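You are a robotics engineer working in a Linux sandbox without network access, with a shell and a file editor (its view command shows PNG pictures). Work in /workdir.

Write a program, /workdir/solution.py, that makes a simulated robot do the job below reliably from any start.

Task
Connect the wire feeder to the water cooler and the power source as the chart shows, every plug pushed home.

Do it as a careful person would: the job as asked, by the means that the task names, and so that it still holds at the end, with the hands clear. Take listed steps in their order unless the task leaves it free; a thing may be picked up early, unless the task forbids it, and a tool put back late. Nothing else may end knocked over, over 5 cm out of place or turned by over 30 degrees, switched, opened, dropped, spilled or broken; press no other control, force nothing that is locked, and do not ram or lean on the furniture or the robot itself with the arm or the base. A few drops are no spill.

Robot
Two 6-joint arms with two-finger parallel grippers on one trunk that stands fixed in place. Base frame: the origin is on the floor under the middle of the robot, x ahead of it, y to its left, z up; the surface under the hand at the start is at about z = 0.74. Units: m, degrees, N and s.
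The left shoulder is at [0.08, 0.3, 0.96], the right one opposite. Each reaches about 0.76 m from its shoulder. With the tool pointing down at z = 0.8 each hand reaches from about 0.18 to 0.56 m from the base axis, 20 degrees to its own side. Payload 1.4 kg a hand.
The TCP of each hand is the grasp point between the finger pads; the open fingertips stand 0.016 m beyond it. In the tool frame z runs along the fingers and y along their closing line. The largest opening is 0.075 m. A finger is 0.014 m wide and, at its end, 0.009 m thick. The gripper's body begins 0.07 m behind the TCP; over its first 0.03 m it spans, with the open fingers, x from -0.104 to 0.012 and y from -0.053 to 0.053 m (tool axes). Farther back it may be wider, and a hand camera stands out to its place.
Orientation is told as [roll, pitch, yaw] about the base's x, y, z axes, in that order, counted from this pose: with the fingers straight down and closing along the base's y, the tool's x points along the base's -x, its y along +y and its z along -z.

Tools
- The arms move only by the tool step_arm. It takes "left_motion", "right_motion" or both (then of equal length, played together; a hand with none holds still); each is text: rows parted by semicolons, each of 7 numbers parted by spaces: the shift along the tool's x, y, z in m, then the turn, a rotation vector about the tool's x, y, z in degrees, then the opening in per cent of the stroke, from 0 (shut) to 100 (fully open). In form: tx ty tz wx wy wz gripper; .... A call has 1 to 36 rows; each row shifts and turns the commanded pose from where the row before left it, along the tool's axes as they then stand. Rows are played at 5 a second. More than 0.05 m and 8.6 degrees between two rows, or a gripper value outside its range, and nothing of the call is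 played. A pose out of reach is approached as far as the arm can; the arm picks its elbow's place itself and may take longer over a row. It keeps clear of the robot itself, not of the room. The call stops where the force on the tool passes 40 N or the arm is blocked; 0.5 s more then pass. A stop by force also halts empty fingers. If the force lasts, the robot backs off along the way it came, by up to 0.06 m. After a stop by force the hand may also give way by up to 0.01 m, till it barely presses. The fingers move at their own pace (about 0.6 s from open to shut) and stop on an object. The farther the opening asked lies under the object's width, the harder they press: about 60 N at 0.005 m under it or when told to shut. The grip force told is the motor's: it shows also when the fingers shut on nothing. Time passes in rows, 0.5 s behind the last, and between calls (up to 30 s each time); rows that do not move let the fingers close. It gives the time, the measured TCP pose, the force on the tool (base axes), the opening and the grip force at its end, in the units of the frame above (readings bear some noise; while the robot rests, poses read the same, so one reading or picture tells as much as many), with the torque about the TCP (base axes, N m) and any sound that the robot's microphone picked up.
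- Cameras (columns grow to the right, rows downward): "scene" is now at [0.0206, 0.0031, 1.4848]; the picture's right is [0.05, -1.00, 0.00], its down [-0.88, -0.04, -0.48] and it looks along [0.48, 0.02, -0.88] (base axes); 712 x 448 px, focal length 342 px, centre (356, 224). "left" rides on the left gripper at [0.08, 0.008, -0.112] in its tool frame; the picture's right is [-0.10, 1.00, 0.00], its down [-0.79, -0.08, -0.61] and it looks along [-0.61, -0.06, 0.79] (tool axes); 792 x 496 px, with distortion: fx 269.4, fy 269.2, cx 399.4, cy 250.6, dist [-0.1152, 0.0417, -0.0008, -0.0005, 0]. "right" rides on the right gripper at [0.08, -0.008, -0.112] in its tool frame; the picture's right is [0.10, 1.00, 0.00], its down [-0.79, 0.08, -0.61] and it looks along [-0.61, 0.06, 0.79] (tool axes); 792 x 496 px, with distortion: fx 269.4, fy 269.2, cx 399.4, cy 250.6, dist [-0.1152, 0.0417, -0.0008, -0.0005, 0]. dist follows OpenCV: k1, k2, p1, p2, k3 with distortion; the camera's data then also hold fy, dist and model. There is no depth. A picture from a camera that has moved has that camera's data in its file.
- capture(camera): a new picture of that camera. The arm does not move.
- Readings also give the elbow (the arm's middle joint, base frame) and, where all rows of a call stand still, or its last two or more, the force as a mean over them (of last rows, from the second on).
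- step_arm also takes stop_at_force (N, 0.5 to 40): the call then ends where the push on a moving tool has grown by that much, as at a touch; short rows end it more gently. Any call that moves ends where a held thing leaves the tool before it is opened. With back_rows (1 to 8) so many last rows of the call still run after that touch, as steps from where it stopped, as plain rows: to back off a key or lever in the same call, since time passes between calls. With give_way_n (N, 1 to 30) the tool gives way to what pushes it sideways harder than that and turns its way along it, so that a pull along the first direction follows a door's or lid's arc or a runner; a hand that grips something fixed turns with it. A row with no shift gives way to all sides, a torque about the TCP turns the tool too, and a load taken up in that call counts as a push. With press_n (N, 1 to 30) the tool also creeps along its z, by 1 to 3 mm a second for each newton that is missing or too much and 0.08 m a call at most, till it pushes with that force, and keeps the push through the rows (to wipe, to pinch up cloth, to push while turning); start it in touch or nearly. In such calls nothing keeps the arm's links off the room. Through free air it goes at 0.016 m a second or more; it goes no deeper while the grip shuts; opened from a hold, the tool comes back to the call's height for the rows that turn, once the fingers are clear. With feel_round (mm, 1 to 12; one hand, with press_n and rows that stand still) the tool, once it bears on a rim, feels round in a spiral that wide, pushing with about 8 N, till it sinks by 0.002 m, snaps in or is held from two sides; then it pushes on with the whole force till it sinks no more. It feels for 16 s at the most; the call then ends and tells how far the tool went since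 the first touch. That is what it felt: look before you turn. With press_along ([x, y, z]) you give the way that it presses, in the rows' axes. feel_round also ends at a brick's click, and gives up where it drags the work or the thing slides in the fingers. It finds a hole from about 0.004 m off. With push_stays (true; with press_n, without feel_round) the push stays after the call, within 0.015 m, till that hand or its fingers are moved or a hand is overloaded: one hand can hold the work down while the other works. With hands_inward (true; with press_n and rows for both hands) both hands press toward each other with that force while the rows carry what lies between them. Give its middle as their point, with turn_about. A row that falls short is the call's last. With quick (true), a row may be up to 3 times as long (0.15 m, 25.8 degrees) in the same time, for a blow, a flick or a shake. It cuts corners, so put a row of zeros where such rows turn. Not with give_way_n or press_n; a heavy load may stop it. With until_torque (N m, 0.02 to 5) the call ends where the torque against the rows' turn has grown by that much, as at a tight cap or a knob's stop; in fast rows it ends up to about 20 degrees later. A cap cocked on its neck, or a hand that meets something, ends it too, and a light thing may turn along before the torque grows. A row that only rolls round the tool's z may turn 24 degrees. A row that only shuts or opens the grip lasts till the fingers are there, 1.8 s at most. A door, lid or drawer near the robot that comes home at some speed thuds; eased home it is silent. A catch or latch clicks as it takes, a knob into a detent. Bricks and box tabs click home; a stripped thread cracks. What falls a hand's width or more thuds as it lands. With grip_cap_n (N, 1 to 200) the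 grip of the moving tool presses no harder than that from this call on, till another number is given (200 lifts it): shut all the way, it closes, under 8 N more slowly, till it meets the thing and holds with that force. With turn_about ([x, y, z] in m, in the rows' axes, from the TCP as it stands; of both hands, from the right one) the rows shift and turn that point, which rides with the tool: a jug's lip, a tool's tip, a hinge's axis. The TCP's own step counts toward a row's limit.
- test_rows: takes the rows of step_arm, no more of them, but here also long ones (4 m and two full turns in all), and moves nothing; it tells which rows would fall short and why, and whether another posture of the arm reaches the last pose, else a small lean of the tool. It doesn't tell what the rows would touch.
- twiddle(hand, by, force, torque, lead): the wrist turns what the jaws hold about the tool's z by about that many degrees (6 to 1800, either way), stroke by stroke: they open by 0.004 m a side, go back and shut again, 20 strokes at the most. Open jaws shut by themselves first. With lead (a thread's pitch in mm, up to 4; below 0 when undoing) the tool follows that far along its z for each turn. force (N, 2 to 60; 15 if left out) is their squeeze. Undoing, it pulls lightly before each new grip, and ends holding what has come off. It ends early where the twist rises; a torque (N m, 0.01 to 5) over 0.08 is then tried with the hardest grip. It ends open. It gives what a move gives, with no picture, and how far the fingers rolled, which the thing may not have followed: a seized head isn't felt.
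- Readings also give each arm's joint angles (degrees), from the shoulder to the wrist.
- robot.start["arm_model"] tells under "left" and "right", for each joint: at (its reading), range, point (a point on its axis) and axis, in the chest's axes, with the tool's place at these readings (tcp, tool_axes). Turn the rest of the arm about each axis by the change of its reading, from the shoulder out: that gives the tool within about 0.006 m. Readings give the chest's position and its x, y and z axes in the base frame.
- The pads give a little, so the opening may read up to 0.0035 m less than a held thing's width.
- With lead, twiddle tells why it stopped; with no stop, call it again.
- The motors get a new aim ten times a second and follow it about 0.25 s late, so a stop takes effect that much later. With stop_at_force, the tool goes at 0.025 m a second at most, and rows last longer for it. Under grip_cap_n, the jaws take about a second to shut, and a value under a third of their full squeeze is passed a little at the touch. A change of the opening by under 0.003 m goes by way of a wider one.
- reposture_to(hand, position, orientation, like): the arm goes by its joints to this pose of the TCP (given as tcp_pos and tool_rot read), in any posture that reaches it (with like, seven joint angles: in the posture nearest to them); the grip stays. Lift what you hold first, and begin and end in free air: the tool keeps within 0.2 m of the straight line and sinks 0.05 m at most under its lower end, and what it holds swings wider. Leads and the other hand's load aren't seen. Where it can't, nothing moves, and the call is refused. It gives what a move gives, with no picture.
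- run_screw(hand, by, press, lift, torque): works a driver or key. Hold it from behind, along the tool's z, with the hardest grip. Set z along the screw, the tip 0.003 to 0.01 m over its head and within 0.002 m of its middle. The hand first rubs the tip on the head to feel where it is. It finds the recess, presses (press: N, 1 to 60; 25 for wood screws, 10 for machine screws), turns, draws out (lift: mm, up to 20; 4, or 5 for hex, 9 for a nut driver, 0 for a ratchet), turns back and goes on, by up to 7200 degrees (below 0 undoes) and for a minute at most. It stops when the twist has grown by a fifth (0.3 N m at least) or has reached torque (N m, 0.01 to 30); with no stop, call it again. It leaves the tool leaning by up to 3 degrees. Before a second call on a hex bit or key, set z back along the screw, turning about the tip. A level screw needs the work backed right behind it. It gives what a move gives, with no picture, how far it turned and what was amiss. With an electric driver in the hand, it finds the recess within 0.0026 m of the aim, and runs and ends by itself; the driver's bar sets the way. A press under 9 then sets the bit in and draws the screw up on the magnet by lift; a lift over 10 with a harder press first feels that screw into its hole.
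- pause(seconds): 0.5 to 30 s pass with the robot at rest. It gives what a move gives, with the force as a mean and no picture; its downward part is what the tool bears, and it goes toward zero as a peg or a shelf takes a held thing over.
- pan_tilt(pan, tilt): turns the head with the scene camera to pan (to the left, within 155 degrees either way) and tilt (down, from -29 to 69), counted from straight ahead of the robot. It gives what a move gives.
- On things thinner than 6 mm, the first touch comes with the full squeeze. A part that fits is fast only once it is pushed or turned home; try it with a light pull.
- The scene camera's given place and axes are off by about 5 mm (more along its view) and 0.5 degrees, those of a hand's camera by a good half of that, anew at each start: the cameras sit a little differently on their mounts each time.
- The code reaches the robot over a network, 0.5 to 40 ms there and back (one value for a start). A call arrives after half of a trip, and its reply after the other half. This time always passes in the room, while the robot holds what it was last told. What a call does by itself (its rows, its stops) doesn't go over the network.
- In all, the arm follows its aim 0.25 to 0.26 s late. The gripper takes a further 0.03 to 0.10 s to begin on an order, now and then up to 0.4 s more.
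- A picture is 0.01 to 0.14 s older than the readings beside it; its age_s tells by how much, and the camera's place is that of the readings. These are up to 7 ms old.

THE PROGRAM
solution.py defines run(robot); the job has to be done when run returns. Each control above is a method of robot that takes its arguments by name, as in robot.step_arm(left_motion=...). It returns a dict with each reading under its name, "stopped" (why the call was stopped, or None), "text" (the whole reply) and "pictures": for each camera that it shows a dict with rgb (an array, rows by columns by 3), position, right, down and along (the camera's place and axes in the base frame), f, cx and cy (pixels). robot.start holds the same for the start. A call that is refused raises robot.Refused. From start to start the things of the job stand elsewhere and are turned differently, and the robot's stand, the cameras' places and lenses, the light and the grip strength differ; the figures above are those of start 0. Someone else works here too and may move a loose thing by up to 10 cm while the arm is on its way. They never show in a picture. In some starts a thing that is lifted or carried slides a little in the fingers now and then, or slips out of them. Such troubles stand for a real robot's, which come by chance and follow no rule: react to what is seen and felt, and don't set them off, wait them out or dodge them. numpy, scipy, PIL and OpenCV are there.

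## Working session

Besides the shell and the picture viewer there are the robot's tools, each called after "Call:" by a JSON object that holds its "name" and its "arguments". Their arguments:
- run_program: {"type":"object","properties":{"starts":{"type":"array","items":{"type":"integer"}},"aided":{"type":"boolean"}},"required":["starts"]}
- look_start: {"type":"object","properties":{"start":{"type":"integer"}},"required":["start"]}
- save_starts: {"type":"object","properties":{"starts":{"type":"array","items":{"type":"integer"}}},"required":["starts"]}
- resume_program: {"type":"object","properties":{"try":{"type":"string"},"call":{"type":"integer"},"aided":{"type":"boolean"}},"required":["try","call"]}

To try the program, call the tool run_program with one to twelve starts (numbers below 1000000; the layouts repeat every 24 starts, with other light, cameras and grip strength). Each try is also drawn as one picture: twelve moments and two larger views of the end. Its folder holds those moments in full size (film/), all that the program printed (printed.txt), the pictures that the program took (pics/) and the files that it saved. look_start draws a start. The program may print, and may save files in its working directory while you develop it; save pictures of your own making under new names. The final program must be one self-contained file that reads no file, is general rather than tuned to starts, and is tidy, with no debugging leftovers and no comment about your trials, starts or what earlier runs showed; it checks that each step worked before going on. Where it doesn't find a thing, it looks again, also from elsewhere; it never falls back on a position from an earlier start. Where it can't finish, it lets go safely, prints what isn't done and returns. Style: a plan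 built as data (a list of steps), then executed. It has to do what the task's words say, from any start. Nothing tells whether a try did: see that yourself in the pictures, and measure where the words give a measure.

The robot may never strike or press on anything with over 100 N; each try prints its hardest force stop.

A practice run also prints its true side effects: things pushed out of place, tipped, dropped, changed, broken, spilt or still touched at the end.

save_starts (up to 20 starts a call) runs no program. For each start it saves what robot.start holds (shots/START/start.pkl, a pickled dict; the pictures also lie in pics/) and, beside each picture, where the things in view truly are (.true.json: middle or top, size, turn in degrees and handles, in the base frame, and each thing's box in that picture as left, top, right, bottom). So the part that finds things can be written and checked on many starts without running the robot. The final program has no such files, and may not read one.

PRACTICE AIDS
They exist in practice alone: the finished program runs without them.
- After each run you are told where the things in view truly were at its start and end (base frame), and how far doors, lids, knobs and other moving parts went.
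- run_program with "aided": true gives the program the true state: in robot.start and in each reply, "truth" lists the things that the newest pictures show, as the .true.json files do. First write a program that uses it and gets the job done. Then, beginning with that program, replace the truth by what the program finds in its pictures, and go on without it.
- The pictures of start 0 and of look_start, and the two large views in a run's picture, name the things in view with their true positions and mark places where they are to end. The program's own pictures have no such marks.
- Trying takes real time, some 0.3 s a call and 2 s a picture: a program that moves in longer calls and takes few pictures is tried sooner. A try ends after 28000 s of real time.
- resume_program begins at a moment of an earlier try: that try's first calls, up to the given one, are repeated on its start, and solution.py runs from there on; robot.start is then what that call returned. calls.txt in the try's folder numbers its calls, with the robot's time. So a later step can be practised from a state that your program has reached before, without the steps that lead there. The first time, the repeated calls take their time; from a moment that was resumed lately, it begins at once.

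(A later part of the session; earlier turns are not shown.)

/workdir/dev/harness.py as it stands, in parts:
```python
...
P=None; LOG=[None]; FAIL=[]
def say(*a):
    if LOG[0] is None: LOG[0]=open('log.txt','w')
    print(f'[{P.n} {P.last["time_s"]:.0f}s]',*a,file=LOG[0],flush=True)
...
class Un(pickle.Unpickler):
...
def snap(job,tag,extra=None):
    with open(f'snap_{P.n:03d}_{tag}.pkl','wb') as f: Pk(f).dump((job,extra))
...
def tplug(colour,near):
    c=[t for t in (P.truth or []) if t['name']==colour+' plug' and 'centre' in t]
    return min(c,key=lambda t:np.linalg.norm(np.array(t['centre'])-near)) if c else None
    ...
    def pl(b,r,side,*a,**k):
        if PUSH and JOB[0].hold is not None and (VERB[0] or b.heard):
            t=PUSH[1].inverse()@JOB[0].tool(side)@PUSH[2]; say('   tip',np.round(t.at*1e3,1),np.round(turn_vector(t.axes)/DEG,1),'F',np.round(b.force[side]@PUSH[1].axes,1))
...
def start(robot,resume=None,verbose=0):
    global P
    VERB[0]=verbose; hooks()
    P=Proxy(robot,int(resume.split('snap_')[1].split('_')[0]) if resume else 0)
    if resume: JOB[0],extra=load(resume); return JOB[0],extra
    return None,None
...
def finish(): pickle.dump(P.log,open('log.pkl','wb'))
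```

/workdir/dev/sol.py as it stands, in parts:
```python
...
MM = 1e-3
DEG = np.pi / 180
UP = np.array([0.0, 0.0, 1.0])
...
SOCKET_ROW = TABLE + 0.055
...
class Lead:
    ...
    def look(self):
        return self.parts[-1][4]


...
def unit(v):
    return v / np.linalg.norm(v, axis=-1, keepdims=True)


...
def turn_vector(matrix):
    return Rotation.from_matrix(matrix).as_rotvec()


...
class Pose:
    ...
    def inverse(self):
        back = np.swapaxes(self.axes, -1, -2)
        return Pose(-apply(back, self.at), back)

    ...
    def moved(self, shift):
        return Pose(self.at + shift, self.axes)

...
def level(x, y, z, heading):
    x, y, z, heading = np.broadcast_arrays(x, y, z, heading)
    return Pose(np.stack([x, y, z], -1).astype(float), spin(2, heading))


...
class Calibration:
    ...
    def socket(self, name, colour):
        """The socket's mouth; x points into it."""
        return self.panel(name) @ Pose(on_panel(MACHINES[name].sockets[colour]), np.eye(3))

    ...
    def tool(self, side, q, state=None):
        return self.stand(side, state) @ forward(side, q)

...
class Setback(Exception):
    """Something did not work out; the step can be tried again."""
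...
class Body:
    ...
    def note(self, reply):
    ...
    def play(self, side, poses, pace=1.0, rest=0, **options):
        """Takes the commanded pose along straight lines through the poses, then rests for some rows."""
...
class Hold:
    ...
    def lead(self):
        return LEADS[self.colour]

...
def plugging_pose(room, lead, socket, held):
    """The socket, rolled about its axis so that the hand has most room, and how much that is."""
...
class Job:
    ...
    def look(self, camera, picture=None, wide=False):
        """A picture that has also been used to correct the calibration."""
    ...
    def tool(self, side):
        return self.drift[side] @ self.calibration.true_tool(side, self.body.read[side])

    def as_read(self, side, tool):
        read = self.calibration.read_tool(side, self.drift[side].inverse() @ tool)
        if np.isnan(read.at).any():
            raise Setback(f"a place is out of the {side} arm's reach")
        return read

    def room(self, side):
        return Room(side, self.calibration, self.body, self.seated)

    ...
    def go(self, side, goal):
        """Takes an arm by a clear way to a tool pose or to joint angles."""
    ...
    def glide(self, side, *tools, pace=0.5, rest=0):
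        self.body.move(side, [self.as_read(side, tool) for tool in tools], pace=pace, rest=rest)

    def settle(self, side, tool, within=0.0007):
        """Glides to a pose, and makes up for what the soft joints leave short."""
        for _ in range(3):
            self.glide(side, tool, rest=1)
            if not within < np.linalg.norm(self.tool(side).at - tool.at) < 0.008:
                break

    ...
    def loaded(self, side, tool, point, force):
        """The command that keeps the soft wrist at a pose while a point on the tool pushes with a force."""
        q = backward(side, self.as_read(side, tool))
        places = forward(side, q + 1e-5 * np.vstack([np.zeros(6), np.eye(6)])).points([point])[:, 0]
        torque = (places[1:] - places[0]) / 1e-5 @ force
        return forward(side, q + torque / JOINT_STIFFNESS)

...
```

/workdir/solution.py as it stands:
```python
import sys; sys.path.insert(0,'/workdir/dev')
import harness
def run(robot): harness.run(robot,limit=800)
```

```bash
cd /workdir; cat dev/harness.py dev/e1.py dev/grid.py; ls runs | tail -12; ls runs/015_start7
```

```text
"""dev harness: logs calls, snapshots the job; solution.py sets options and calls run"""
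import sys,pickle,time,copy,functools,traceback,io,builtins
sys.path.insert(0,'/workdir/dev')
import sol; from sol import *
np.set_printoptions(precision=4,suppress=True,linewidth=200)
class Proxy:
    def __init__(s,robot,n=0):
        s.r=robot; s.start=robot.start; s.Refused=robot.Refused; s.n=n; s.log=[]; s.last=robot.start; s.truth=robot.start.get('truth')
    def __getattr__(s,name):
        if name.startswith('__'): raise AttributeError(name)
        def call(**kw):
            r=getattr(s.r,name)(**kw); s.n+=1
            if 'time_s' in r: s.last=r
            if 'truth' in r and name=='capture': s.truth=r['truth']
            s.log.append((s.n,name,kw,{k:v for k,v in r.items() if k!='pictures'}))
            for l in r['text'].split('\n'):
                if l and not l.startswith(('left_','right_','time_s','chest','head','truth','left joints','right joints','picture','stops so')) and name!='capture': say('   |',l[:120])
            return r
        return call
P=None; LOG=[None]; FAIL=[]
def say(*a):
    if LOG[0] is None: LOG[0]=open('log.txt','w')
    print(f'[{P.n} {P.last["time_s"]:.0f}s]',*a,file=LOG[0],flush=True)
def told(*a): say('!!',*a); FAIL.append(a)
class Pk(pickle.Pickler):
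    def persistent_id(s,o):
        if o is P: return 'robot'
        if isinstance(o,(Bench,View)): return 'none'
class Un(pickle.Unpickler):
    def persistent_load(s,i): return P if i=='robot' else None
def snap(job,tag,extra=None):
    with open(f'snap_{P.n:03d}_{tag}.pkl','wb') as f: Pk(f).dump((job,extra))
def load(f): return Un(open(f,'rb')).load()
def wrap(cls,name,before=None,after=None):
    f=getattr(cls,name)
    def g(self,*a,**k):
        if before: before(self,*a,**k)
        r=f(self,*a,**k)
        if after: after(self,r,*a,**k)
        return r
    setattr(cls,name,g)
def tplug(colour,near):
    c=[t for t in (P.truth or []) if t['name']==colour+' plug' and 'centre' in t]
    return min(c,key=lambda t:np.linalg.norm(np.array(t['centre'])-near)) if c else None
def cmp(colour,plug):
    c=plug.at-plug.ahead*LEADS[colour].length/2; t=tplug(colour,c)
    return '' if t is None else f"truth-est {np.round((np.array(t['centre'])-c)@plug.axes*1e3,1)} yaw {(t['yaw']-plug.heading/DEG)%180-90:.1f} tilt {t['tilt']}"
def hs(h): return f"{h.side} {h.machine or 'MOVE'} at {h.spine.at[:2].round(3)} hd {h.spine.heading/DEG:.0f} s {h.behind:.3f} lean {h.lean/DEG:.0f} roll {h.roll/DEG:.0f} m {h.merit*1e3:.1f} match {h.sighting.match:.2f}"
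VERB=[0]
def hooks():
    sol.print=told
    wrap(Job,'choose_hold',after=lambda j,h,*a:say('hold',h.colour,hs(h),cmp(h.colour,h.sighting.plug)))
    wrap(Job,'aim_again',after=lambda j,h,h0:say('aimed' if h is not h0 else 'BLIND',np.round((h0.spine.inverse()@h.spine).at[:2]*1e3,1),f'{(h.spine.heading-h0.spine.heading)/DEG:.1f}',cmp(h.colour,h.spine@level(h.behind,0,0,0)) if h.machine else ''))
    f=sol.better_place
    def bp(*a):
        r=f(*a); say('   to',r and hs(r)); return r
    sol.better_place=bp
    def grip(b,r,side,o):
        if o==0:
            j=JOB[0]; e=j.hold.tools[0].inverse()@j.tool(side); say('shut',b.opening[side],'F',b.force[side],'tool err',np.round((j.tool(side).at-j.hold.tools[0].at)@j.hold.spine.axes*1e3,1),np.round(turn_vector(e.axes)/DEG,1))
    wrap(Body,'set_grip',after=grip)
    def lk(j,v,cam,*a,**k):
        if cam!='scene':
            d=j.drift[cam]; t=j.calibration.true_tool(cam,j.body.read[cam])
            if VERB[0]>1 or not v.anchored: say('look',cam,v.anchored,'drift',np.round(((d@t).at-t.at)*1e3,1),np.round(turn_vector(d.axes)/DEG,2),np.round(j.calibration.state[Calibration.SLOTS[cam]][:6]/DEG,1))
        elif not v.anchored or min(v.shares)<0.5: say('look scene',v.anchored,np.round(v.shares,2))
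        snap(j,'look',(cam,v.pose))
    wrap(Job,'look',after=lk)
    def ih(j,held,side,lead,h0):
        snap(j,'inhand',(side,h0,held)); h=j.hold; nom=nominal_plug(h.lead,h.roll).inverse()
        say('in hand',np.round((nom@h0).at*1e3,1),'seen',np.round((h0.inverse()@held).at*1e3,1),np.round(turn_vector(h0.axes.T@held.axes)/DEG,1),cmp(h.colour,j.tool(h.side)@held),'op',j.body.opening[side])
    wrap(Job,'see_plug_in_hand',after=ih)
    def ph(j,side,lead,mouth,held): snap(j,'push',(side,lead,mouth,held)); PUSH[:]=[side,mouth,held]; say('push roll',round(np.arcsin(mouth.axes[2,1])/DEG))
    wrap(Job,'push_home',before=ph,after=lambda *a:PUSH.clear())
    def pl(b,r,side,*a,**k):
        if PUSH and JOB[0].hold is not None and (VERB[0] or b.heard):
            t=PUSH[1].inverse()@JOB[0].tool(side)@PUSH[2]; say('   tip',np.round(t.at*1e3,1),np.round(turn_vector(t.axes)/DEG,1),'F',np.round(b.force[side]@PUSH[1].axes,1))
    wrap(Body,'play',after=pl)
    wrap(Job,'let_go',before=lambda j:PUSH.clear())
    wrap(Job,'leads_in_order',after=lambda j,r:say('order',r,'arms',j.arms,'mounted',j.mounted))
    def cn(j,colour):
        snap(j,'step',colour); say('==',colour,len(j.seated),f'real {time.time()-T0:.0f}')
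        if time.time()-T0>LIMIT[0]: raise TimeoutError
    wrap(Job,'connect',before=cn)
    wrap(Job,'__init__',after=lambda j,*a:JOB.__setitem__(0,j))
JOB=[None];PUSH=[];T0=time.time();LIMIT=[1e9]
def start(robot,resume=None,verbose=0):
    global P
    VERB[0]=verbose; hooks()
    P=Proxy(robot,int(resume.split('snap_')[1].split('_')[0]) if resume else 0)
    if resume: JOB[0],extra=load(resume); return JOB[0],extra
    return None,None
def judge(job):
    P.capture(camera='scene'); out=[]
    for colour,lead in LEADS.items():
        for m,_ in CHART[colour]:
            s=job.calibration.socket(m,colour); c=s.at+s.ahead*(lead.pin-lead.length/2); t=tplug(colour,c)
            e=None if t is None else (np.array(t['centre'])-c)@s.axes*1e3
            ok=e is not None and np.abs(e).max()<5; say('end',colour,m,(colour,m) in job.seated,None if e is None else e.round(1))
            if not ok or (colour,m) not in job.seated: out.append(colour+'/'+m[0])
    return out
def run(robot,verbose=1,limit=1200):
    LIMIT[0]=limit; start(robot,None,verbose)
    try: sol.run(P)
    except TimeoutError: print('TIMEOUT')
    except Exception: traceback.print_exc(file=LOG[0]); print(traceback.format_exc()[-400:])
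    finally:
        miss=judge(JOB[0]) if P.truth else '?'; print('seated',len(JOB[0].seated),'missing',miss,'setbacks',len(FAIL),f'real {time.time()-T0:.0f} cpu {time.process_time():.0f}'); finish()
def finish(): pickle.dump(P.log,open('log.pkl','wb'))
"""true camera poses of a run's hand pictures, with the machines at their true places"""
import sys,glob,json,os; sys.path.insert(0,'/workdir/dev')
from c1 import *
def run_pictures(run):
    d=glob.glob(f'/workdir/runs/{run}*')[0]; L=pickle.load(open(d+'/log.pkl','rb'))
    files=[f for f in sorted(glob.glob(d+'/pics/*.png'),key=lambda f:int(os.path.basename(f).split('_')[0])) if not os.path.basename(f).startswith('000')]
    last=None; out=[]; i=0
    for n,name,kw,r in L:
        if 'left_tcp_pos' in r: last=r
        if name=='capture':
            f=files[i]; i+=1; p=json.load(open(f[:-4]+'.json')); p['rgb']=np.array(Image.open(f).convert('RGB'))
            out.append((n,kw['camera'],p,last,r.get('truth'),f))
    return d,out
def true_state(n):
    st=np.zeros(9)
    for cam in('scene','left','right'):
      for th in truth(n,cam):
        for i,(m,k) in enumerate((('cooler','water cooler'),('feeder','wire feeder'),('power','power source'))):
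            if th['name']==k:
                a=(th['yaw']+90)*DEG; p=np.array(th['centre'][:2])-(th['size'][1]/2-(0.014 if m=='power' else 0))*np.array([np.cos(a),np.sin(a)]); st[3*i:3*i+3]=[*p,a]
    return st
if __name__=='__main__':
    run=sys.argv[1]; d,pics=run_pictures(run); n0=int(d.split('start')[1])
    import harness
    job=harness.load(sorted(glob.glob(d+'/snap_*.pkl'))[-1])[0]; C=job.calibration
    st=true_state(n0%24); print('est',C.state[:9].round(3),'true',st.round(3))
    base=C.state.copy(); k=[i for i in (0,3,6) if st[i]]; off=np.mean([st[i:i+2]-base[i:i+2] for i in k],0); base[[0,3,6]]+=off[0]; base[[1,4,7]]+=off[1]
    res=[]
    for n,cam,p,r,tr,f in pics:
        if cam=='scene': continue
        read=Pose(np.array(r[cam+'_tcp_pos']),rpy(r[cam+'_tool_rot'])); v=View(cam,p)
        C.state=base.copy(); C.state[21:24]=0; C.state[30:33]=0
        C.covariance=np.diag(np.square([0.0007,0.0007,0.15*DEG]*3+[1e-4]*6+([1.5*DEG]*3+[2.5*DEG]*3+[0.004]*3)*2))
        v.pose=C.camera(v); v.mark_trunk(); v.mark_hand(C.mount[cam],r[cam+'_opening']); v.classify()
        ok=C.update(v,v.robot,True)
        tool=v.pose@C.mount[cam].inverse(); q=backward(cam,read); dq=backward(cam,tool)-q
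        tv=turn_vector(tool.axes@read.axes.T)/DEG; print(n,cam[0],int(ok),'rot',np.round(tv,1),'q',np.round(q/DEG).astype(int),'dq',np.round(dq/DEG,1),'dp',np.round((tool.at-read.at)*1e3),round(r[cam+'_opening'],3))
        if ok: res.append((n,cam,q,dq,r[cam+'_opening']))
    pickle.dump(res,open(f'/workdir/dev/e1_{run}.pkl','wb'))
import sys,glob,os
from PIL import Image, ImageDraw
# usage: grid.py run out cols scale names...
run=sys.argv[1]; out=sys.argv[2]; cols=int(sys.argv[3]); sc=float(sys.argv[4]); names=sys.argv[5:]
d=glob.glob(f'/workdir/runs/{run}*')[0]+'/pics/'
crop=os.environ.get('CROP')
ims=[]
for n in names:
    f=sorted(glob.glob(d+f'{n}*.png'))[0]
    im=Image.open(f).convert('RGB')
    if 'scene' not in f: im=im.rotate(180)
    if crop: im=im.crop(tuple(int(v) for v in crop.split(',')))
    im=im.resize((int(im.width*sc),int(im.height*sc)),Image.BICUBIC)
    ImageDraw.Draw(im).text((3,3),os.path.basename(f),fill=(255,255,0))
    ims.append(im)
W=max(i.width for i in ims);H=max(i.height for i in ims)
g=Image.new('RGB',(W*cols,H*((len(ims)+cols-1)//cols)))
for i,im in enumerate(ims): g.paste(im,(W*(i%cols),H*(i//cols)))
g.save('/workdir/dev/'+out)
012_start1
013_start1
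014_start1
014_start2
014_start3
014_start4
015_start1
015_start2
015_start3
015_start4
015_start5
015_start7
calls.txt
film
film.png
log.pkl
log.txt
pics
printed.txt
snap_000_look.pkl
snap_003_look.pkl
snap_005_look.pkl
snap_008_look.pkl
snap_010_look.pkl
snap_010_step.pkl
snap_011_look.pkl
snap_013_look.pkl
snap_019_inhand.pkl
snap_019_look.pkl
snap_019_push.pkl
snap_050_look.pkl
snap_052_look.pkl
snap_058_inhand.pkl
snap_058_look.pkl
snap_058_push.pkl
snap_088_step.pkl
snap_089_look.pkl
snap_091_look.pkl
snap_097_inhand.pkl
snap_097_look.pkl
snap_097_push.pkl
snap_147_look.pkl
snap_149_look.pkl
snap_155_inhand.pkl
snap_155_look.pkl
snap_155_push.pkl
snap_227_look.pkl
snap_229_look.pkl
snap_239_look.pkl
snap_241_look.pkl
snap_247_inhand.pkl
snap_247_look.pkl
snap_247_push.pkl
snap_319_look.pkl
snap_321_look.pkl
snap_327_inhand.pkl
snap_327_look.pkl
snap_327_push.pkl
snap_401_look.pkl
snap_403_look.pkl
snap_409_inhand.pkl
snap_409_look.pkl
snap_409_push.pkl
snap_449_step.pkl
solution.py
```

```bash
cd /workdir; grep -v ' tip ' runs/015_start7/log.txt | cut -c1-190 | head -60; echo; sed -n 1,60p runs/015_start7/log.txt | grep tip | cut -c1-120
```

```text
[0 0s] look scene True [0.73 0.25 0.5 ]
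[10 21s] order ['green', 'blue', 'red', 'grey', 'black'] arms ['left', 'right'] mounted {'left', 'right'}
[10 21s] == green 0 real 48
[11 21s] hold green right feeder at [0.43  0.101] hd 97 s 0.053 lean 47 roll -7 m 12.0 match 0.68 truth-est [1.9 1.5 0. ] yaw -6.1 tilt 90
[13 34s] aimed [-1.  -0.5] -0.6 truth-est [2.8 2.3 0. ] yaw -5.5 tilt 90
[16 38s] shut 0.0152 F [-2.9 -1.9  4.9] tool err [1.3 1.4 0.2] [-0.2 -0.6  0.2]
[19 43s] in hand [-1.4  0.  -0.9] seen [0. 0. 0.] [0. 0. 0.] truth-est [1.8 1.3 7.5] yaw 69.4 tilt 121 op 0.016
[19 43s] push roll 0
[43 70s] !! The green lead: the plug did not go in
[50 81s] hold green right feeder at [0.441 0.104] hd 79 s 0.053 lean 47 roll 0 m 14.2 match 0.76 truth-est [1.7 1.8 0. ] yaw 1.0 tilt 90
[52 87s] aimed [-1.6 -0.4] 1.0 truth-est [3.3 1.7 0. ] yaw -0.0 tilt 90
[55 92s] shut 0.0157 F [-2.2 -0.2  2. ] tool err [1.5 1.4 0.6] [-0.1 -0.8 -0.5]
[58 96s] in hand [-1.6  0.  -1.3] seen [0. 0. 0.] [0. 0. 0.] truth-est [ 2.9  1.1 -0.5] yaw 0.7 tilt 90 op 0.0157
[58 96s] push roll 0
[84 126s]    | heard: snap
[88 133s] == green 1 real 270
[89 133s] hold green right power at [ 0.329 -0.295] hd -78 s 0.053 lean 47 roll 0 m 9.7 match 0.60 truth-est [1.8 0.4 0. ] yaw 0.1 tilt 90
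[91 139s] aimed [-0.8 -1. ] -1.7 truth-est [2.6 2.3 0. ] yaw 1.8 tilt 90
[94 144s] shut 0.0157 F [-1.   9.1 20.5] tool err [ 4.  -3.2  5.7] [ 0.1 -2.2 -2.3]
[97 148s] in hand [-4.5  0.  -7.5] seen [0. 0. 0.] [0. 0. 0.] truth-est [12.1  2.   3.6] yaw 7.7 tilt 92 op 0.0158
[97 148s] push roll -45
[140 205s] !! The green lead: the plug did not go in
[147 216s] hold green left power at [ 0.335 -0.31 ] hd -75 s 0.053 lean 47 roll 0 m 11.6 match 0.58 truth-est [1.4 0.8 5. ] yaw 4.3 tilt 99
[149 224s] aimed [5.2 0.8] -0.7 truth-est [-3.8  0.3  5. ] yaw 5.0 tilt 99
[152 228s] shut 0.0162 F [ 0.8 -0.5  0.8] tool err [1.8 0.6 0.8] [ 0.  -0.9  0.2]
[155 233s] in hand [-1.9  0.  -1.6] seen [0. 0. 0.] [0. 0. 0.] truth-est [-3.8 -0.6  3.5] yaw 5.7 tilt 96 op 0.0162
[155 233s] push roll -45
[192 291s]    | heard: snap
[194 294s]    | heard: pop
[220 333s] !! The green lead: the plug did not go in
[226 342s]    | left hand out of reach, approached as far as the arm can: row 1 (row 1: the arm would meet the other arm; short by 0.033
[227 342s] hold green left MOVE at [ 0.328 -0.282] hd -70 s 0.080 lean 40 roll 0 m -26.2 match 0.00 truth-est [-2.5 -5.9  9.5] yaw -2.0 tilt 99
[227 342s]    to left MOVE at [ 0.358 -0.252] hd -70 s 0.080 lean 40 roll 0 m -26.2 match 0.00
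[229 346s] aimed [0. 1.] -6.6 
[232 350s] shut 0.0067 F [-1.8  2.3  5. ] tool err [ 4.  -0.8  3.6] [ 0.3 -1.2  0.3]
[239 361s] hold green right power at [ 0.37 -0.27] hd -60 s 0.053 lean 47 roll 0 m 12.9 match 0.46 truth-est [-0.2  0.8  5. ] yaw 6.6 tilt 99
[241 365s] aimed [6.4 0.2] -0.5 truth-est [-6.6  0.8  5. ] yaw 7.1 tilt 99
[244 370s] shut 0.0161 F [-1.5  1.9  6.9] tool err [ 1.4 -0.7  0.4] [-0.2 -0.7 -0.1]
[247 374s] in hand [-1.4  0.  -1.1] seen [0. 0. 0.] [0. 0. 0.] truth-est [-5.   0.   4.2] yaw 5.6 tilt 97 op 0.0161
[247 374s] push roll -45
[312 468s] !! The green lead: the plug did not go in
[319 478s] hold green left power at [ 0.365 -0.27 ] hd -59 s 0.053 lean 47 roll 0 m 11.2 match 0.49 truth-est [0.9 0.6 4. ] yaw 5.7 tilt 99
[321 484s] aimed [5.4 0.7] -1.2 truth-est [-4.5  0.3  4. ] yaw 6.9 tilt 99
[324 489s] shut 0.0159 F [-1.4  3.3  1.7] tool err [ 0.   0.4 -1.2] [-0.   0.2 -0. ]
[327 493s] in hand [0.  0.  1.4] seen [0. 0. 0.] [0. 0. 0.] truth-est [-5.  -1.3  3.7] yaw 5.8 tilt 97 op 0.0159
[327 493s] push roll -45
[394 596s] !! The green lead: the plug did not go in
[401 607s] hold green left power at [ 0.346 -0.276] hd -66 s 0.053 lean 47 roll 0 m 11.3 match 0.50 truth-est [ 1.  -0.1  4. ] yaw 4.2 tilt 98
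[403 614s] aimed [4.4 0.4] -1.2 truth-est [-3.4 -0.1  4. ] yaw 5.4 tilt 98
[406 618s] shut 0.0162 F [ 1.2 -1.3  1.9] tool err [ 3.5  0.4 -1.1] [-0.2 -0.4  0.2]
[409 623s] in hand [-3.5  0.   0.8] seen [0. 0. 0.] [0. 0. 0.] truth-est [-4.2 -1.6  2.6] yaw 4.9 tilt 95 op 0.0162
[409 623s] push roll -45
[445 676s]    | heard: snap
[449 684s] == blue 2 real 1290
[450 684s] end blue feeder False [ -42.1 -154.1  -46. ]
[450 684s] end blue cooler False [-132.5  142.5  -46. ]
[450 684s] end red feeder False [ -76.2 -258.  -106. ]
[450 684s] end red cooler False [-170.1   60.7  -46. ]
[450 684s] end green feeder True [-1.2  0.  -1. ]
[450 684s] end green power True [ 1.  -0.4  0. ]

[20 45s]    tip [-15.9  -0.3   2.1] [-0.1 -0.1 -0.2] F [-2.  -3.1  0.2]
[21 46s]    tip [-6.4  0.6  1.2] [-0.  -0.1 -0.3] F [-1.8 -2.4  0.5]
[22 46s]    tip [-6.4 -0.2  0.1] [-0.  -0.1 -0.3] F [-0.4 -0.8  0.6]
[23 48s]    tip [-6.3  0.6 -0.3] [0.1 0.2 0.4] F [ 1.2  0.9 -0.6]
[24 49s]    tip [ 1.7 -0.1 -2. ] [-0.9  1.8  0.9] F [-7.6 -2.   1.6]
[25 50s]    tip [-5.8 -1.2  2.8] [ 0.  -0.2  0.2] F [ 2.   2.4 -0.7]
[26 51s]    tip [-7.1  0.2  4.3] [ 0.  -0.2  0.1] F [ 0.4 -0.5 -0.4]
[27 52s]    tip [ 1.8  0.7 -0.9] [-0.9  2.   0.7] F [-6.6 -3.6  1.4]
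[28 54s]    tip [-7.8  0.8  3.8] [-0.1  0.3 -0. ] F [ 3.3  2.4 -0.5]
[29 54s]    tip [-6.4  1.   0.2] [ 0.4 -0.  -0.2] F [0.9 0.4 1.2]
[30 55s]    tip [-6.8 -0.3 -2.7] [ 0.2 -0.2 -0.1] F [-0.   0.7  1.5]
[31 56s]    tip [-7.2  0.2 -2. ] [-0.1  0.  -0. ] F [-1.  -1.5  1.6]
[32 58s]    tip [ 1.8 -0.3 -8.4] [-0.9  1.9  0.9] F [-7.  -1.3  1.5]
[33 59s]    tip [-6.7 -0.3 -3.5] [-0.2  0.1  0.3] F [ 2.2  2.5 -1. ]
[34 60s]    tip [-8.   2.3  0.5] [-0.5  0.4  0.5] F [ 0.1 -0.8 -1.3]
[35 61s]    tip [-8.4  2.1  1.3] [-0.2  0.  -0.1] F [ 2.1  2.1 -0.8]
[36 62s]    tip [-6.   2.1  3.1] [ 0.  -0.1 -0.3] F [-1.7 -2.4 -0.2]
[37 63s]    tip [ 2.   2.8 -3.2] [-0.6  1.7  0.5] F [-6.6 -2.7  1.2]
[38 64s]    tip [-5.8  4.9  2.2] [ 0.5 -0.3 -0.2] F [ 2.7  3.  -0.4]
[39 65s]    tip [-7.1 -1.2  2.8] [ 0.5 -0.4 -0.1] F [ 1.7  1.8 -0.5]
[40 66s]    tip [-6.  -3.1  3.9] [-0.2 -0.1 -0.1] F [-0.6 -2.3  0.4]
[41 67s]    tip [-7.  -2.4  2.4] [-0.1  0.1 -0. ] F [-1.2 -0.2  0.4]
[42 68s]    tip [ 1.7 -4.2 -4.5] [-0.8  1.9  0.7] F [-7.8 -2.   2.2]
[43 70s]    tip [-8.  -4.3 -1.3] [-0.1  0.3  0.2] F [1.7 3.1 0.1]
[59 97s]    tip [-14.1  -1.1   1.8] [-0.2  0.  -0.2] F [-2.5 -3.5  1.3]
[60 98s]    tip [-6.  -0.   0.7] [ 0.3  0.1 -0.2] F [-1.7 -2.   0.5]
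[61 99s]    tip [-7.4  0.5  0.3] [ 0.2 -0.   0. ] F [ 1.2  1.7 -0.7]
[62 100s]    tip [-7.7  0.   0.6] [0.  0.2 0.1] F [ 1.1  2.3 -1.4]
[63 102s]    tip [-1.2  0.  -7. ] [-1.1  2.6  1.2] F [-7.9 -1.7  1.5]
[64 103s]    tip [-7.3 -0.8 -0.8] [-0.5  0.1  0.3] F [ 1.9  2.  -2.5]
[65 104s]    tip [-6.7  0.6  4.7] [-0.   0.   0.1] F [ 0.2  0.4 -1.3]
[66 105s]    tip [-6.9 -0.4  3.8] [ 0.1 -0.  -0. ] F [ 1.8  1.4 -0.6]
[67 106s]    tip [-1.   0.2 -2.1] [-0.8  2.3  0.8] F [-8.  -2.9  0.8]
[68 107s]    tip [-7.8 -1.   3.5] [ 0.2  0.1 -0.1] F [ 3.1  3.1 -1.2]
[69 108s]    tip [-7.1  0.2 -0.8] [-0.   0.  -0.2] F [-0.8 -1.5  0.3]
[70 109s]    tip [-6.8  0.6 -1.5] [-0.1 -0.1 -0. ] F [-0.9 -1.2  0. ]
[71 110s]    tip [-7.   0.2 -1.9] [-0.1 -0.1 -0. ] F [ 1.9  1.6 -0.3]
[72 112s]    tip [-0.9  0.6 -9.3] [-1.   2.6  1.2] F [-8.6 -2.2  1.6]
[73 112s]    tip [-7.5  0.3 -2.8] [0.1 0.1 0.3] F [ 2.6  2.2 -1.6]
[74 113s]    tip [-6.7  2.6  2.1] [ 0.  -0.1  0.2] F [-1.3 -1.7 -0.8]
[75 115s]    tip [-0.8  2.4 -5.6] [-1.1  2.8  0.9] F [-8.7 -2.6  0.9]
[76 116s]    tip [-6.   2.1  1.5] [-0.2  0.3 -0. ] F [ 2.3  1.7 -1. ]
[77 117s]    tip [-7.8 -1.6  2. ] [ 0.2 -0.  -0.2] F [ 1.7  2.  -1.1]
[78 118s]    tip [-6.5 -2.9  2.6] [ 0.2 -0.2 -0.2] F [ 1.5  2.4 -1.7]
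[79 119s]    tip [-6.3 -1.4  4. ] [ 0.2 -0.2 -0.2] F [ 1.6  0.9 -0.6]
[80 120s]    tip [ 3.8 -4.  -0.3] [-0.8  1.   0.3] F [-7.1 -2.9  2. ]
```

```bash
cd /workdir; cat > dev/x1.py <<'E'
import harness as H
from harness import *
def run(robot,snapf,trials):
    job,(side,lead,mouth,held)=H.start(robot,snapf,0); P=H.P; b=job.body; colour=job.hold.colour
    frame=level(*mouth.at,mouth.heading)
    tool_at=lambda p: mouth.moved(frame.axes@np.array(p))@held.inverse()
    tip=lambda:(frame.inverse()@job.tool(side)@held).at
    def true():
        P.capture(camera='scene'); pl=job.tool(side)@held; t=tplug(colour,pl.at-pl.ahead*lead.length/2)
        return '' if t is None else f"TRUE c {np.round((np.array(t['centre'])-frame.at)@frame.axes*1e3+[lead.length/2*1e3,0,0],1)} yaw {(t['yaw']-frame.heading/DEG)%180-90:.1f} tilt {t['tilt']}"
    def show(tag,t=False):
        e=mouth.inverse()@job.tool(side)@held
        print(f'{P.n} {P.last["time_s"]:.0f}s',tag,np.round(tip()*1e3,1),np.round(turn_vector(e.axes)/DEG,1),'F',np.round(b.force[side]@frame.axes,1),b.heard,true() if t else '')
    def press(place,ahead,up=0,**o):
        b.play(side,[job.loaded(side,tool_at(place),held.at,ahead*mouth.ahead+up*UP)],**o)
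    job.glide(side,tool_at([-0.014,0,0]))
    for aim,opt in trials:
        job.settle(side,tool_at([-0.007,*np.array(aim)*MM])); show(f'aim {aim} {opt}',True)
        along=b.aim[side].axes.T@(job.as_read(side,tool_at([0.01,0,0])).at-job.as_read(side,tool_at([0,0,0])).at)/0.01
        r=P.step_arm(**{side+'_motion':';'.join(['0 0 0 0 0 0 0']*3)},press_along=[float(v) for v in unit(along)],**opt); b.note(r)
        print('   ',[l for l in r['text'].split('\n') if l and not l.startswith(('left_','right_','time_s','chest','head','truth','picture'))])
        show('after',True)
        b.aim[side]=b.read[side]
        for pull in (0,8,16,22,26):
            if tip()[0]>0.003: press(tip()-[0.006,0,0],-pull,pace=0.15); show(f'  pull {pull}')
        job.glide(side,tool_at([-0.012,0,0.001]))
    H.finish()
E
cat > solution.py <<'E'
import sys; sys.path.insert(0,'/workdir/dev')
import x1
def run(robot):
    o=dict(press_n=20,feel_round=5)
    x1.run(robot,'/workdir/runs/015_start7/snap_058_push.pkl',[((0,6),o),((0,3),o),((2,8),dict(press_n=12,feel_round=6)),((-2,5),dict(press_n=25,feel_round=4,give_way_n=4))])
E
```

```text
(no output)
```

Call:
{"name": "resume_program", "arguments": {"try": "015_start7", "call": 58, "aided": true}}

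```text
start 7: the program ran to its end; ended at 167 s after 38 calls; force stops 0; side effects: hook green lead a is still touched; picture: runs/016_start7/film.png
truly, at the start (base frame, m): blue hose middle [0.455, 0.242, 0.746]; blue plug middle [0.426, 0.488, 0.749], turned 180.0 degrees; blue plug middle [0.484, -0.005, 0.749], turned -175.0 degrees; red hose middle [0.392, 0.086, 0.746]; red plug middle [0.379, 0.333, 0.749], turned 177.0 degrees; red plug middle [0.404, -0.162, 0.749], turned -179.0 degrees; green hose middle [0.454, -0.12, 0.746]; green plug middle [0.425, 0.127, 0.749], turned -179.0 degrees; green plug middle [0.483, -0.367, 0.749], turned -175.0 degrees; grey lead middle [0.339, -0.104, 0.746]; grey plug middle [0.345, 0.147, 0.752], turned 179.0 degrees; grey plug middle [0.337, -0.355, 0.752], turned -1.0 degrees; black lead middle [0.288, -0.027, 0.748]; black plug middle [0.287, 0.235, 0.753], turned 0.0 degrees; black plug middle [0.288, -0.288, 0.753], turned -180.0 degrees; water cooler middle [0.679, 0.292, 0.861], turned -93.0 degrees
truly, at the end (base frame, m): blue hose middle [0.462, 0.243, 0.746]; blue plug middle [0.423, 0.488, 0.749], turned 7.0 degrees; blue plug middle [0.52, 0.002, 0.749], turned -163.0 degrees; red hose middle [0.382, 0.086, 0.746]; red plug middle [0.379, 0.334, 0.749], turned 1.0 degrees; red plug middle [0.39, -0.162, 0.749], turned -176.0 degrees; green hose middle [0.353, -0.119, 0.754]; green plug middle [0.478, 0.031, 0.806], turned 44.0 degrees; green plug middle [0.319, -0.351, 0.749], turned 5.0 degrees; grey lead middle [0.31, -0.138, 0.746]; grey plug middle [0.337, 0.111, 0.752], turned -9.0 degrees; grey plug middle [0.305, -0.389, 0.752], turned -178.0 degrees; black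 lead middle [0.287, -0.027, 0.748]; black plug middle [0.285, 0.235, 0.753], turned 0.0 degrees; black plug middle [0.285, -0.288, 0.753], turned 180.0 degrees; wire feeder middle [0.676, 0.032, 0.861], turned -93.0 degrees
.  -1.7 -0.9]  TRUE c [-1.4  2.7  5. ] yaw -0.2 tilt 90
    ["right joints allow a turn about the tool's z of: [90.0, -150.0]", 'the right tool went since the first touch: [0.0038, -0.0025, -0.0045]']
64 117s after [-2.6 -0.4 -6.6] [-0.  10.4  5.7] F [-14.7   2.6   0.9]  TRUE c [-1.4  4.7  6. ] yaw -7.2 tilt 106
67 119s aim (0, 3) {'press_n': 20, 'feel_round': 5} [-0.4 -4.3  9.1] [ 0.1 -2.3 -1.4] F [-6.9  3.1 -2.9]  TRUE c [ 0.7  1.8 17. ] yaw -27.2 tilt 120
    ["right joints allow a turn about the tool's z of: [90.0, -150.0]", 'the right tool went since the first touch: [0.0339, -0.0184, 0.0048]', 'stopped in row 3 (right hand): it sank and bears again, or is held from two sides; the commanded pose is now the measured one']
69 126s after [ 31.6 -18.8  14.6] [-1.1 -5.   0.1] F [-2.1 -1.3  0.9]  TRUE c [ 16.5 -14.5  34. ] yaw -45.2 tilt 172
71 128s   pull 0 [ 27.8 -18.7  17. ] [-0.2 -1.1 -0.3] F [ 0.5  2.2 -1.4]  
72 129s   pull 8 [ 18.2 -17.1  14.1] [0.1 0.6 0.3] F [ 3.8  2.3 -0.6]  
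73 131s   pull 16 [ -5.4 -14.2  -0.6] [-1.2  4.1  1.9] F [2.4 1.4 2.1]  
77 135s aim (2, 8) {'press_n': 12, 'feel_round': 6} [-7.4  1.   6.2] [-0.1  0.3  0.2] F [-0.8 -1.4 -0.2]  TRUE c [-20.4   3.7  30. ] yaw -44.2 tilt 166
    ["right joints allow a turn about the tool's z of: [90.0, -150.0]", 'the right tool went since the first touch: [-0.0054, -0.011, -0.0039]']
79 142s after [ 21.5 -12.    3.4] [-2.8  2.6  1.4] F [-6.7  7.  -0.3]  TRUE c [ 7.1 -5.9 28. ] yaw -42.2 tilt 164
81 144s   pull 0 [ 27.6 -22.6  10. ] [-1.  -2.1 -1.3] F [2.4 1.6 1. ]  
82 145s   pull 8 [ 23.1 -30.    9.7] [-0.9 -0.2 -0.4] F [-1.9 -1.8  1.9]  
83 146s   pull 16 [  7.1 -38.7  -1.7] [-1.7  2.9  0.6] F [1.6 1.  1.4]  
84 148s   pull 22 [-13.8 -46.6 -18.2] [-2.3  4.2  1.1] F [ 1.8 -0.4  3.4]  
88 152s aim (-2, 5) {'press_n': 25, 'feel_round': 4, 'give_way_n': 4} [-7.6 -1.9  4.6] [-0.1 -0.2 -0.1] F [ 1.  -0.2  0.6]  TRUE c [-18.2  -1.2  27. ] yaw -44.2 tilt 167
    ["right joints allow a turn about the tool's z of: [90.0, -150.0]", 'the right tool went since the first touch: [-0.0045, -0.0108, -0.0039]']
90 160s after [ 24.1 -15.4   2.9] [-2.4  1.6  1.5] F [-9.   5.6  0.1]  TRUE c [ 9.2 -8.8 27. ] yaw -42.2 tilt 165
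92 161s   pull 0 [ 27.7 -24.3   7.5] [-1.1 -1.6 -1.3] F [0.8 4.1 0.1]  
93 162s   pull 8 [ 22.6 -33.    5.9] [-1.4  0.3 -0.9] F [0.1 0.3 0.3]  
94 164s   pull 16 [  5.2 -42.   -7.1] [-2.1  3.3  0.2] F [3.5 3.  2. ]  
95 166s   pull 22 [-13.7 -50.1 -19.9] [-2.2  3.4  0.2] F [5.2 2.8 3.6]
```

```bash
cd /workdir; head -3 runs/016_start7/printed.txt; for s in 1 2 3 4 5; do echo == $s; grep -E 'in hand|push roll|heard|!!' runs/015_start$s/log.txt | cut -c1-150 | sed 's/seen \[0. 0. 0.\] \[0. 0. 0.\]//' | awk '{printf "%s\n",$0}' | grep -v 'push roll 0' | head -32; done; ls runs/015_start7/pics | head -20
```

```text
62 100s aim (0, 6) {'press_n': 20, 'feel_round': 5} [-9.6 -0.1  5.8] [-0.3  0.7  0.2] F [-3.  -1.7 -0.9]  TRUE c [-1.4  2.7  5. ] yaw -0.2 tilt 90
    ["right joints allow a turn about the tool's z of: [90.0, -150.0]", 'the right tool went since the first touch: [0.0038, -0.0025, -0.0045]']
64 117s after [-2.6 -0.4 -6.6] [-0.  10.4  5.7] F [-14.7   2.6   0.9]  TRUE c [-1.4  4.7  6. ] yaw -7.2 tilt 106
== 1
[19 41s] in hand [-1.3  0.  -1.2]  truth-est [1.7 0.9 0.5] yaw 17.9 tilt 95 op 0.0161
[41 73s]    | heard: snap
[54 94s] in hand [-0.6  0.  -0.1]  truth-est [ 3.1  0.9 -0.7] yaw 10.9 tilt 90 op 0.0161
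[74 116s] !! The blue lead: the plug did not go in
[89 140s] in hand [-1.1  0.  -0.4]  truth-est [ 3.7  0.8 -0.8] yaw -1.5 tilt 90 op 0.0158
[98 152s]    | heard: snap
[111 174s] in hand [0.4 0.  0.2]  truth-est [ 2.6 -0.3 -0.6] yaw -58.3 tilt 90 op 0.016
[123 191s]    | heard: snap
[133 208s] !! The green lead: the fingers did not close on it alone
[145 235s] in hand [-6.9  0.  -6.1]  truth-est [ 0.2  1.4 -0.8] yaw -9.2 tilt 88 op 0.0157
[154 246s]    | heard: snap
[167 271s] in hand [-3.4  0.  -2. ]  truth-est [-0.6 -0.3 -0.1] yaw -0.2 tilt 90 op 0.016
[167 271s] push roll 45
[178 286s]    | heard: snap
[190 308s] !! Clearing the hands: the left arm stopped: stopped in row 3 (left hand): the force on the tool passed its limit at 51 N (the readings are
[191 310s] !! Clearing the hands: the left arm stopped: stopped in row 4 (left hand): the force on the tool passed its limit at 51 N (the readings are
[192 311s] !! Clearing the hands: the left arm stopped: stopped in row 3 (left hand): the force on the tool passed its limit at 55 N (the readings are
[193 312s]    | heard: pop
[202 328s] !! The red lead: the left arm stopped: stopped in row 2 (left hand): the force on the tool passed its limit at 40 N (the readings are from 
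[213 347s] in hand [-8.1  0.  -7.3]  truth-est [-6.9  1.   3.9] yaw 2.7 tilt 88 op 0.0161
[248 396s]    | heard: snap
== 2
[19 43s] in hand [-3.9 -0.  -2.2]  truth-est [ 5.3  2.1 -2.3] yaw -0.7 tilt 89 op 0.0158
[41 66s] !! The blue lead: the plug did not go in
[56 95s] in hand [-0.7 -0.   0.5]  truth-est [ 7.8  0.3 -2. ] yaw -0.4 tilt 90 op 0.0159
[67 109s]    | heard: snap
[79 129s] !! The blue lead: the right arm stopped: stopped in row 3 (right hand): the held thing left the tool; the commanded pose is now the measured
[90 147s] in hand [-5.8  0.  -6.8]  truth-est [-0.9  0.6  5. ] yaw 1.5 tilt 89 op 0.0161
[112 171s] !! The blue lead: the plug did not go in
[127 197s] in hand [-3.8  0.  -2.8]  truth-est [-12.5   0.5   6.4] yaw 2.6 tilt 89 op 0.0164
[192 295s] !! The blue lead: the plug did not go in
[207 322s] in hand [-0.6  0.   0.1]  truth-est [-12.7  -0.6   7. ] yaw -5.8 tilt 91 op 0.0161
[276 425s] !! The blue lead: the plug did not go in
[302 468s] !! The blue lead: the right arm stopped: stopped in row 1 (right hand): the held thing left the tool; the commanded pose is now the measure
== 3
[19 41s] in hand [-6.7  0.  -8.1]  truth-est [-5.3  4.3 -2.2] yaw -1.4 tilt 86 op 0.0155
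[19 41s] push roll 30
[59 105s] !! The blue lead: a place is out of the right arm's reach
[74 130s] in hand [ -6.2   0.  -10.6]  truth-est [-7.  -1.1  1. ] yaw 2.0 tilt 91 op 0.016
[74 130s] push roll 30
[79 137s] !! The blue lead: a place is out of the right arm's reach
[91 159s] !! The blue lead: the fingers did not close on it alone
[103 183s] in hand [-3.1  0.  -7. ]  truth-est [ 1.3 -1.4 -1.7] yaw -2.4 tilt 90 op 0.0157
[112 194s]    | heard: snap
[123 216s] !! The blue lead: the left arm has no clear way
[146 266s] !! The blue lead: the fingers did not close on it alone
[158 287s] in hand [-8.4  0.  -8. ]  truth-est [ 2.4 -1.8 -0.7] yaw -9.6 tilt 86 op 0.0159
[158 287s] push roll 35
[192 330s] !! The blue lead: the plug did not go in
[205 357s] !! The blue lead: the left arm has no clear way
[219 390s] in hand [-0.6  0.  -0.5]  truth-est [ 0.7 -2.   0.2] yaw 69.1 tilt 86 op 0.016
[219 390s] push roll 35
[249 426s]    | heard: snap
== 4
[19 40s] in hand [-2.4 -0.  -0.9]  truth-est [ 4.5 -2.9 -1.6] yaw -0.3 tilt 91 op 0.0157
[44 66s] !! The green lead: the plug did not go in
[56 88s] !! The green lead: the right arm stopped: stopped in row 1 (right hand): the force on the tool passed its limit at 40 N (the readings are fro
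[68 108s] in hand [-0.7  0.  -0.7]  truth-est [ 2.3 -2.9 -0.1] yaw -1.3 tilt 91 op 0.016
[93 134s] !! The green lead: the plug did not go in
[108 160s] in hand [-0.5  0.  -1.1]  truth-est [ 2.4 -1.6  0.2] yaw -0.4 tilt 90 op 0.016
[131 185s] !! The green lead: the plug did not go in
[143 206s] !! The green lead: the fingers did not close on it alone
[155 228s] in hand [-1.6  0.   0.5]  truth-est [ 1.9 -2.1 -0.4] yaw 1.0 tilt 90 op 0.0155
[182 258s]    | heard: snap
[195 279s] in hand [-1.7  0.  -1.6]  truth-est [-0.1 -1.   0.1] yaw 0.8 tilt 90 op 0.0162
[204 290s]    | heard: snap
[217 313s] in hand [-3.7  0.  -0.4]  truth-est [-0.6 -0.7 -0.4] yaw 0.2 tilt 88 op 0.0156
[217 313s] push roll 25
[226 325s]    | heard: snap
[239 348s] in hand [-6.5  0.  -7.1]  truth-est [-8.2 -1.7  5.4] yaw 1.0 tilt 86 op 0.0162
[239 348s] push roll -40
[307 452s] !! The blue lead: the plug did not go in
[322 481s] in hand [-3.1  0.  -5.4]  truth-est [-19.   -1.1   9.5] yaw 0.2 tilt 89 op 0.0165
[322 481s] push roll -40
[374 560s] !! The blue lead: the left arm stopped: stopped in row 5 (left hand): the force on the tool passed its limit at 40 N (the readings are from
[389 587s] in hand [-8.  0. -9.]  truth-est [ 0.6  0.3 -1.3] yaw 3.0 tilt 92 op 0.0153
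[414 614s] !! The blue lead: the plug did not go in
[429 642s] in hand [-1.7  0.  -0.5]  truth-est [-2.3 -0.4 -0.2] yaw 0.9 tilt 91 op 0.0159
[441 657s]    | heard: snap
== 5
[18 39s] !! The green lead: the right arm stopped: stopped in row 1 (right hand): the held thing left the tool; the commanded pose is now the measured
[29 61s] in hand [-2.7 -0.  -2.2]  truth-est [ 5.3  1.1 -0. ] yaw -5.2 tilt 92 op 0.0161
[40 76s]    | heard: snap
[53 96s] in hand [-1.2  0.  -2.1]  truth-est [ 4.8 -0.   1.2] yaw -2.8 tilt 91 op 0.0158
[53 96s] push roll 10
[79 126s]    | heard: snap
[92 148s] in hand [-9.8  0.  -9.3]  truth-est [ 2.4 -0.2 -1.3] yaw 2.5 tilt 87 op 0.0154
[92 148s] push roll 15
[123 188s] !! The blue lead: the plug did not go in
[138 215s] in hand [-8.5  0.  -9. ]  truth-est [ 2.4 -0.1 -1.7] yaw -1.3 tilt 90 op 0.0159
[145 225s]    | heard: snap
[158 251s] in hand [-3.4  0.  -1. ]  truth-est [ 4.6 -0.6  0.3] yaw 4.3 tilt 92 op 0.0162
[185 280s] !! The blue lead: the plug did not go in
[212 333s] in hand [-2.7  0.  -1.4]  truth-est [ 1.4 -1.3  2. ] yaw -29.9 tilt 82 op 0.0158
[226 350s]    | heard: snap
[239 374s] in hand [-3.2  0.  -1.5]  truth-est [ 3.4 -0.5 -0.5] yaw -1.0 tilt 90 op 0.016
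[263 402s]    | heard: snap
000_left.json
000_left.png
000_right.json
000_right.png
000_scene.json
000_scene.png
004_scene.json
004_scene.png
006_left.json
006_left.png
010_right.json
010_right.png
013_scene.json
013_scene.png
014_scene.json
014_scene.png
017_right.json
017_right.png
024_right.json
024_right.png
```

```bash
cd /workdir; cat > dev/x2.py <<'E'
import harness as H
from harness import *
def plug_in(job,held):
    P=H.P; b=job.body; hold=job.hold; side,colour,lead=hold.side,hold.colour,hold.lead
    mouth,_=plugging_pose(job.room(side),lead,job.calibration.socket(hold.machine,colour),held)
    before=(0.04 if mouth.at[2]<SOCKET_ROW+0.03 else -0.04)*UP-0.03*mouth.ahead
    job.go(side,mouth.moved(before)@held.inverse())
    def terr():
        pl=job.tool(side)@held; c=pl.at-pl.ahead*lead.length/2; t=tplug(colour,c)
        return (np.array(t['centre'])-c if t else np.zeros(3)),t and t['tilt']
    def pic(tag):
        v=job.look(side); e,tilt=terr(); snap(job,'pic',(side,colour,hold.machine,held,tag,v.pose,e,tilt)); say('PIC',tag,v.anchored,'truth-est',np.round(e@frame.axes*1e3,1),tilt); return e
    frame=level(*mouth.at,mouth.heading)
    e=pic('white'); held=held.moved(e@job.tool(side).axes)
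    mouth,_=plugging_pose(job.room(side),lead,job.calibration.socket(hold.machine,colour),held)
    job.way_out[side]=mouth.moved(-0.03*mouth.ahead)@held.inverse()
    tool_at=lambda p: mouth.moved(frame.axes@np.array(p))@held.inverse()
    tip=lambda:(frame.inverse()@job.tool(side)@held).at
    def show(tag):
        e=mouth.inverse()@job.tool(side)@held
        say(tag,np.round(tip()*1e3,1),np.round(turn_vector(e.axes)/DEG,1),'F',np.round(b.force[side]@frame.axes,1))
    def press(place,ahead,up=0,**o):
        b.play(side,[job.loaded(side,tool_at(place),held.at,ahead*mouth.ahead+up*UP)@lag],**o); return 'snap' in b.heard
    say('roll',round(np.arcsin(mouth.axes[2,1])/DEG))
    job.glide(side,tool_at([-0.014,0.004,0.012])); job.settle(side,tool_at([-0.006,0.004,0.012])); show('near'); pic('near')
    lag=b.read[side].inverse()@b.aim[side]
    press([0.002,0.004,0.012],4,pace=0.15,rest=1); show('touch'); face=tip()[0]
    entered=False; way=1
    for y in (4,2.5,1,-0.5,-2,-3.5):
        out=[]
        for z in (6,3,0,-3,-6)[::way]:
            press([0.002,y*MM,z*MM],4,pace=0.05); out.append(np.round(tip()*1e3,1))
            if tip()[0]>face+0.003: entered=True; break
        say('pass',y,*out); way=-way
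        if entered: break
    pic('entered' if entered else 'missed')
    if entered:
        at=tip(); clicked=False
        for f in (8,12,16,20,24,28,32):
            clicked=press([tip()[0]+0.002,0,0],f,pace=0.15,rest=1); show(f'push {f}')
            if clicked: break
        press(tip(),0,pace=0.3); pic('home')
        if clicked:
            job.seated.append((colour,hold.machine)); job.lifted=False
            job.way_out[side]=job.tool(side).moved(0.035*mouth.axes[:,2]-0.035*mouth.ahead); return
        for pull in (4,10,16,22):
            if tip()[0]>0.002: press(tip()-[0.006,0,0],-pull,pace=0.15)
    press([-0.007,0,0],0,pace=0.3); raise Setback('did not go in')
def run(robot):
    Job.plug_in=plug_in; sol.TRIES=2
    sol.make_plan=lambda colours:[('connect',c) for c in colours if c in('grey','black','red')]
    H.run(robot,0,900)
E
cat > solution.py <<'E'
import sys; sys.path.insert(0,'/workdir/dev')
import x2
def run(robot): x2.run(robot)
E
```

```text
(no output)
```

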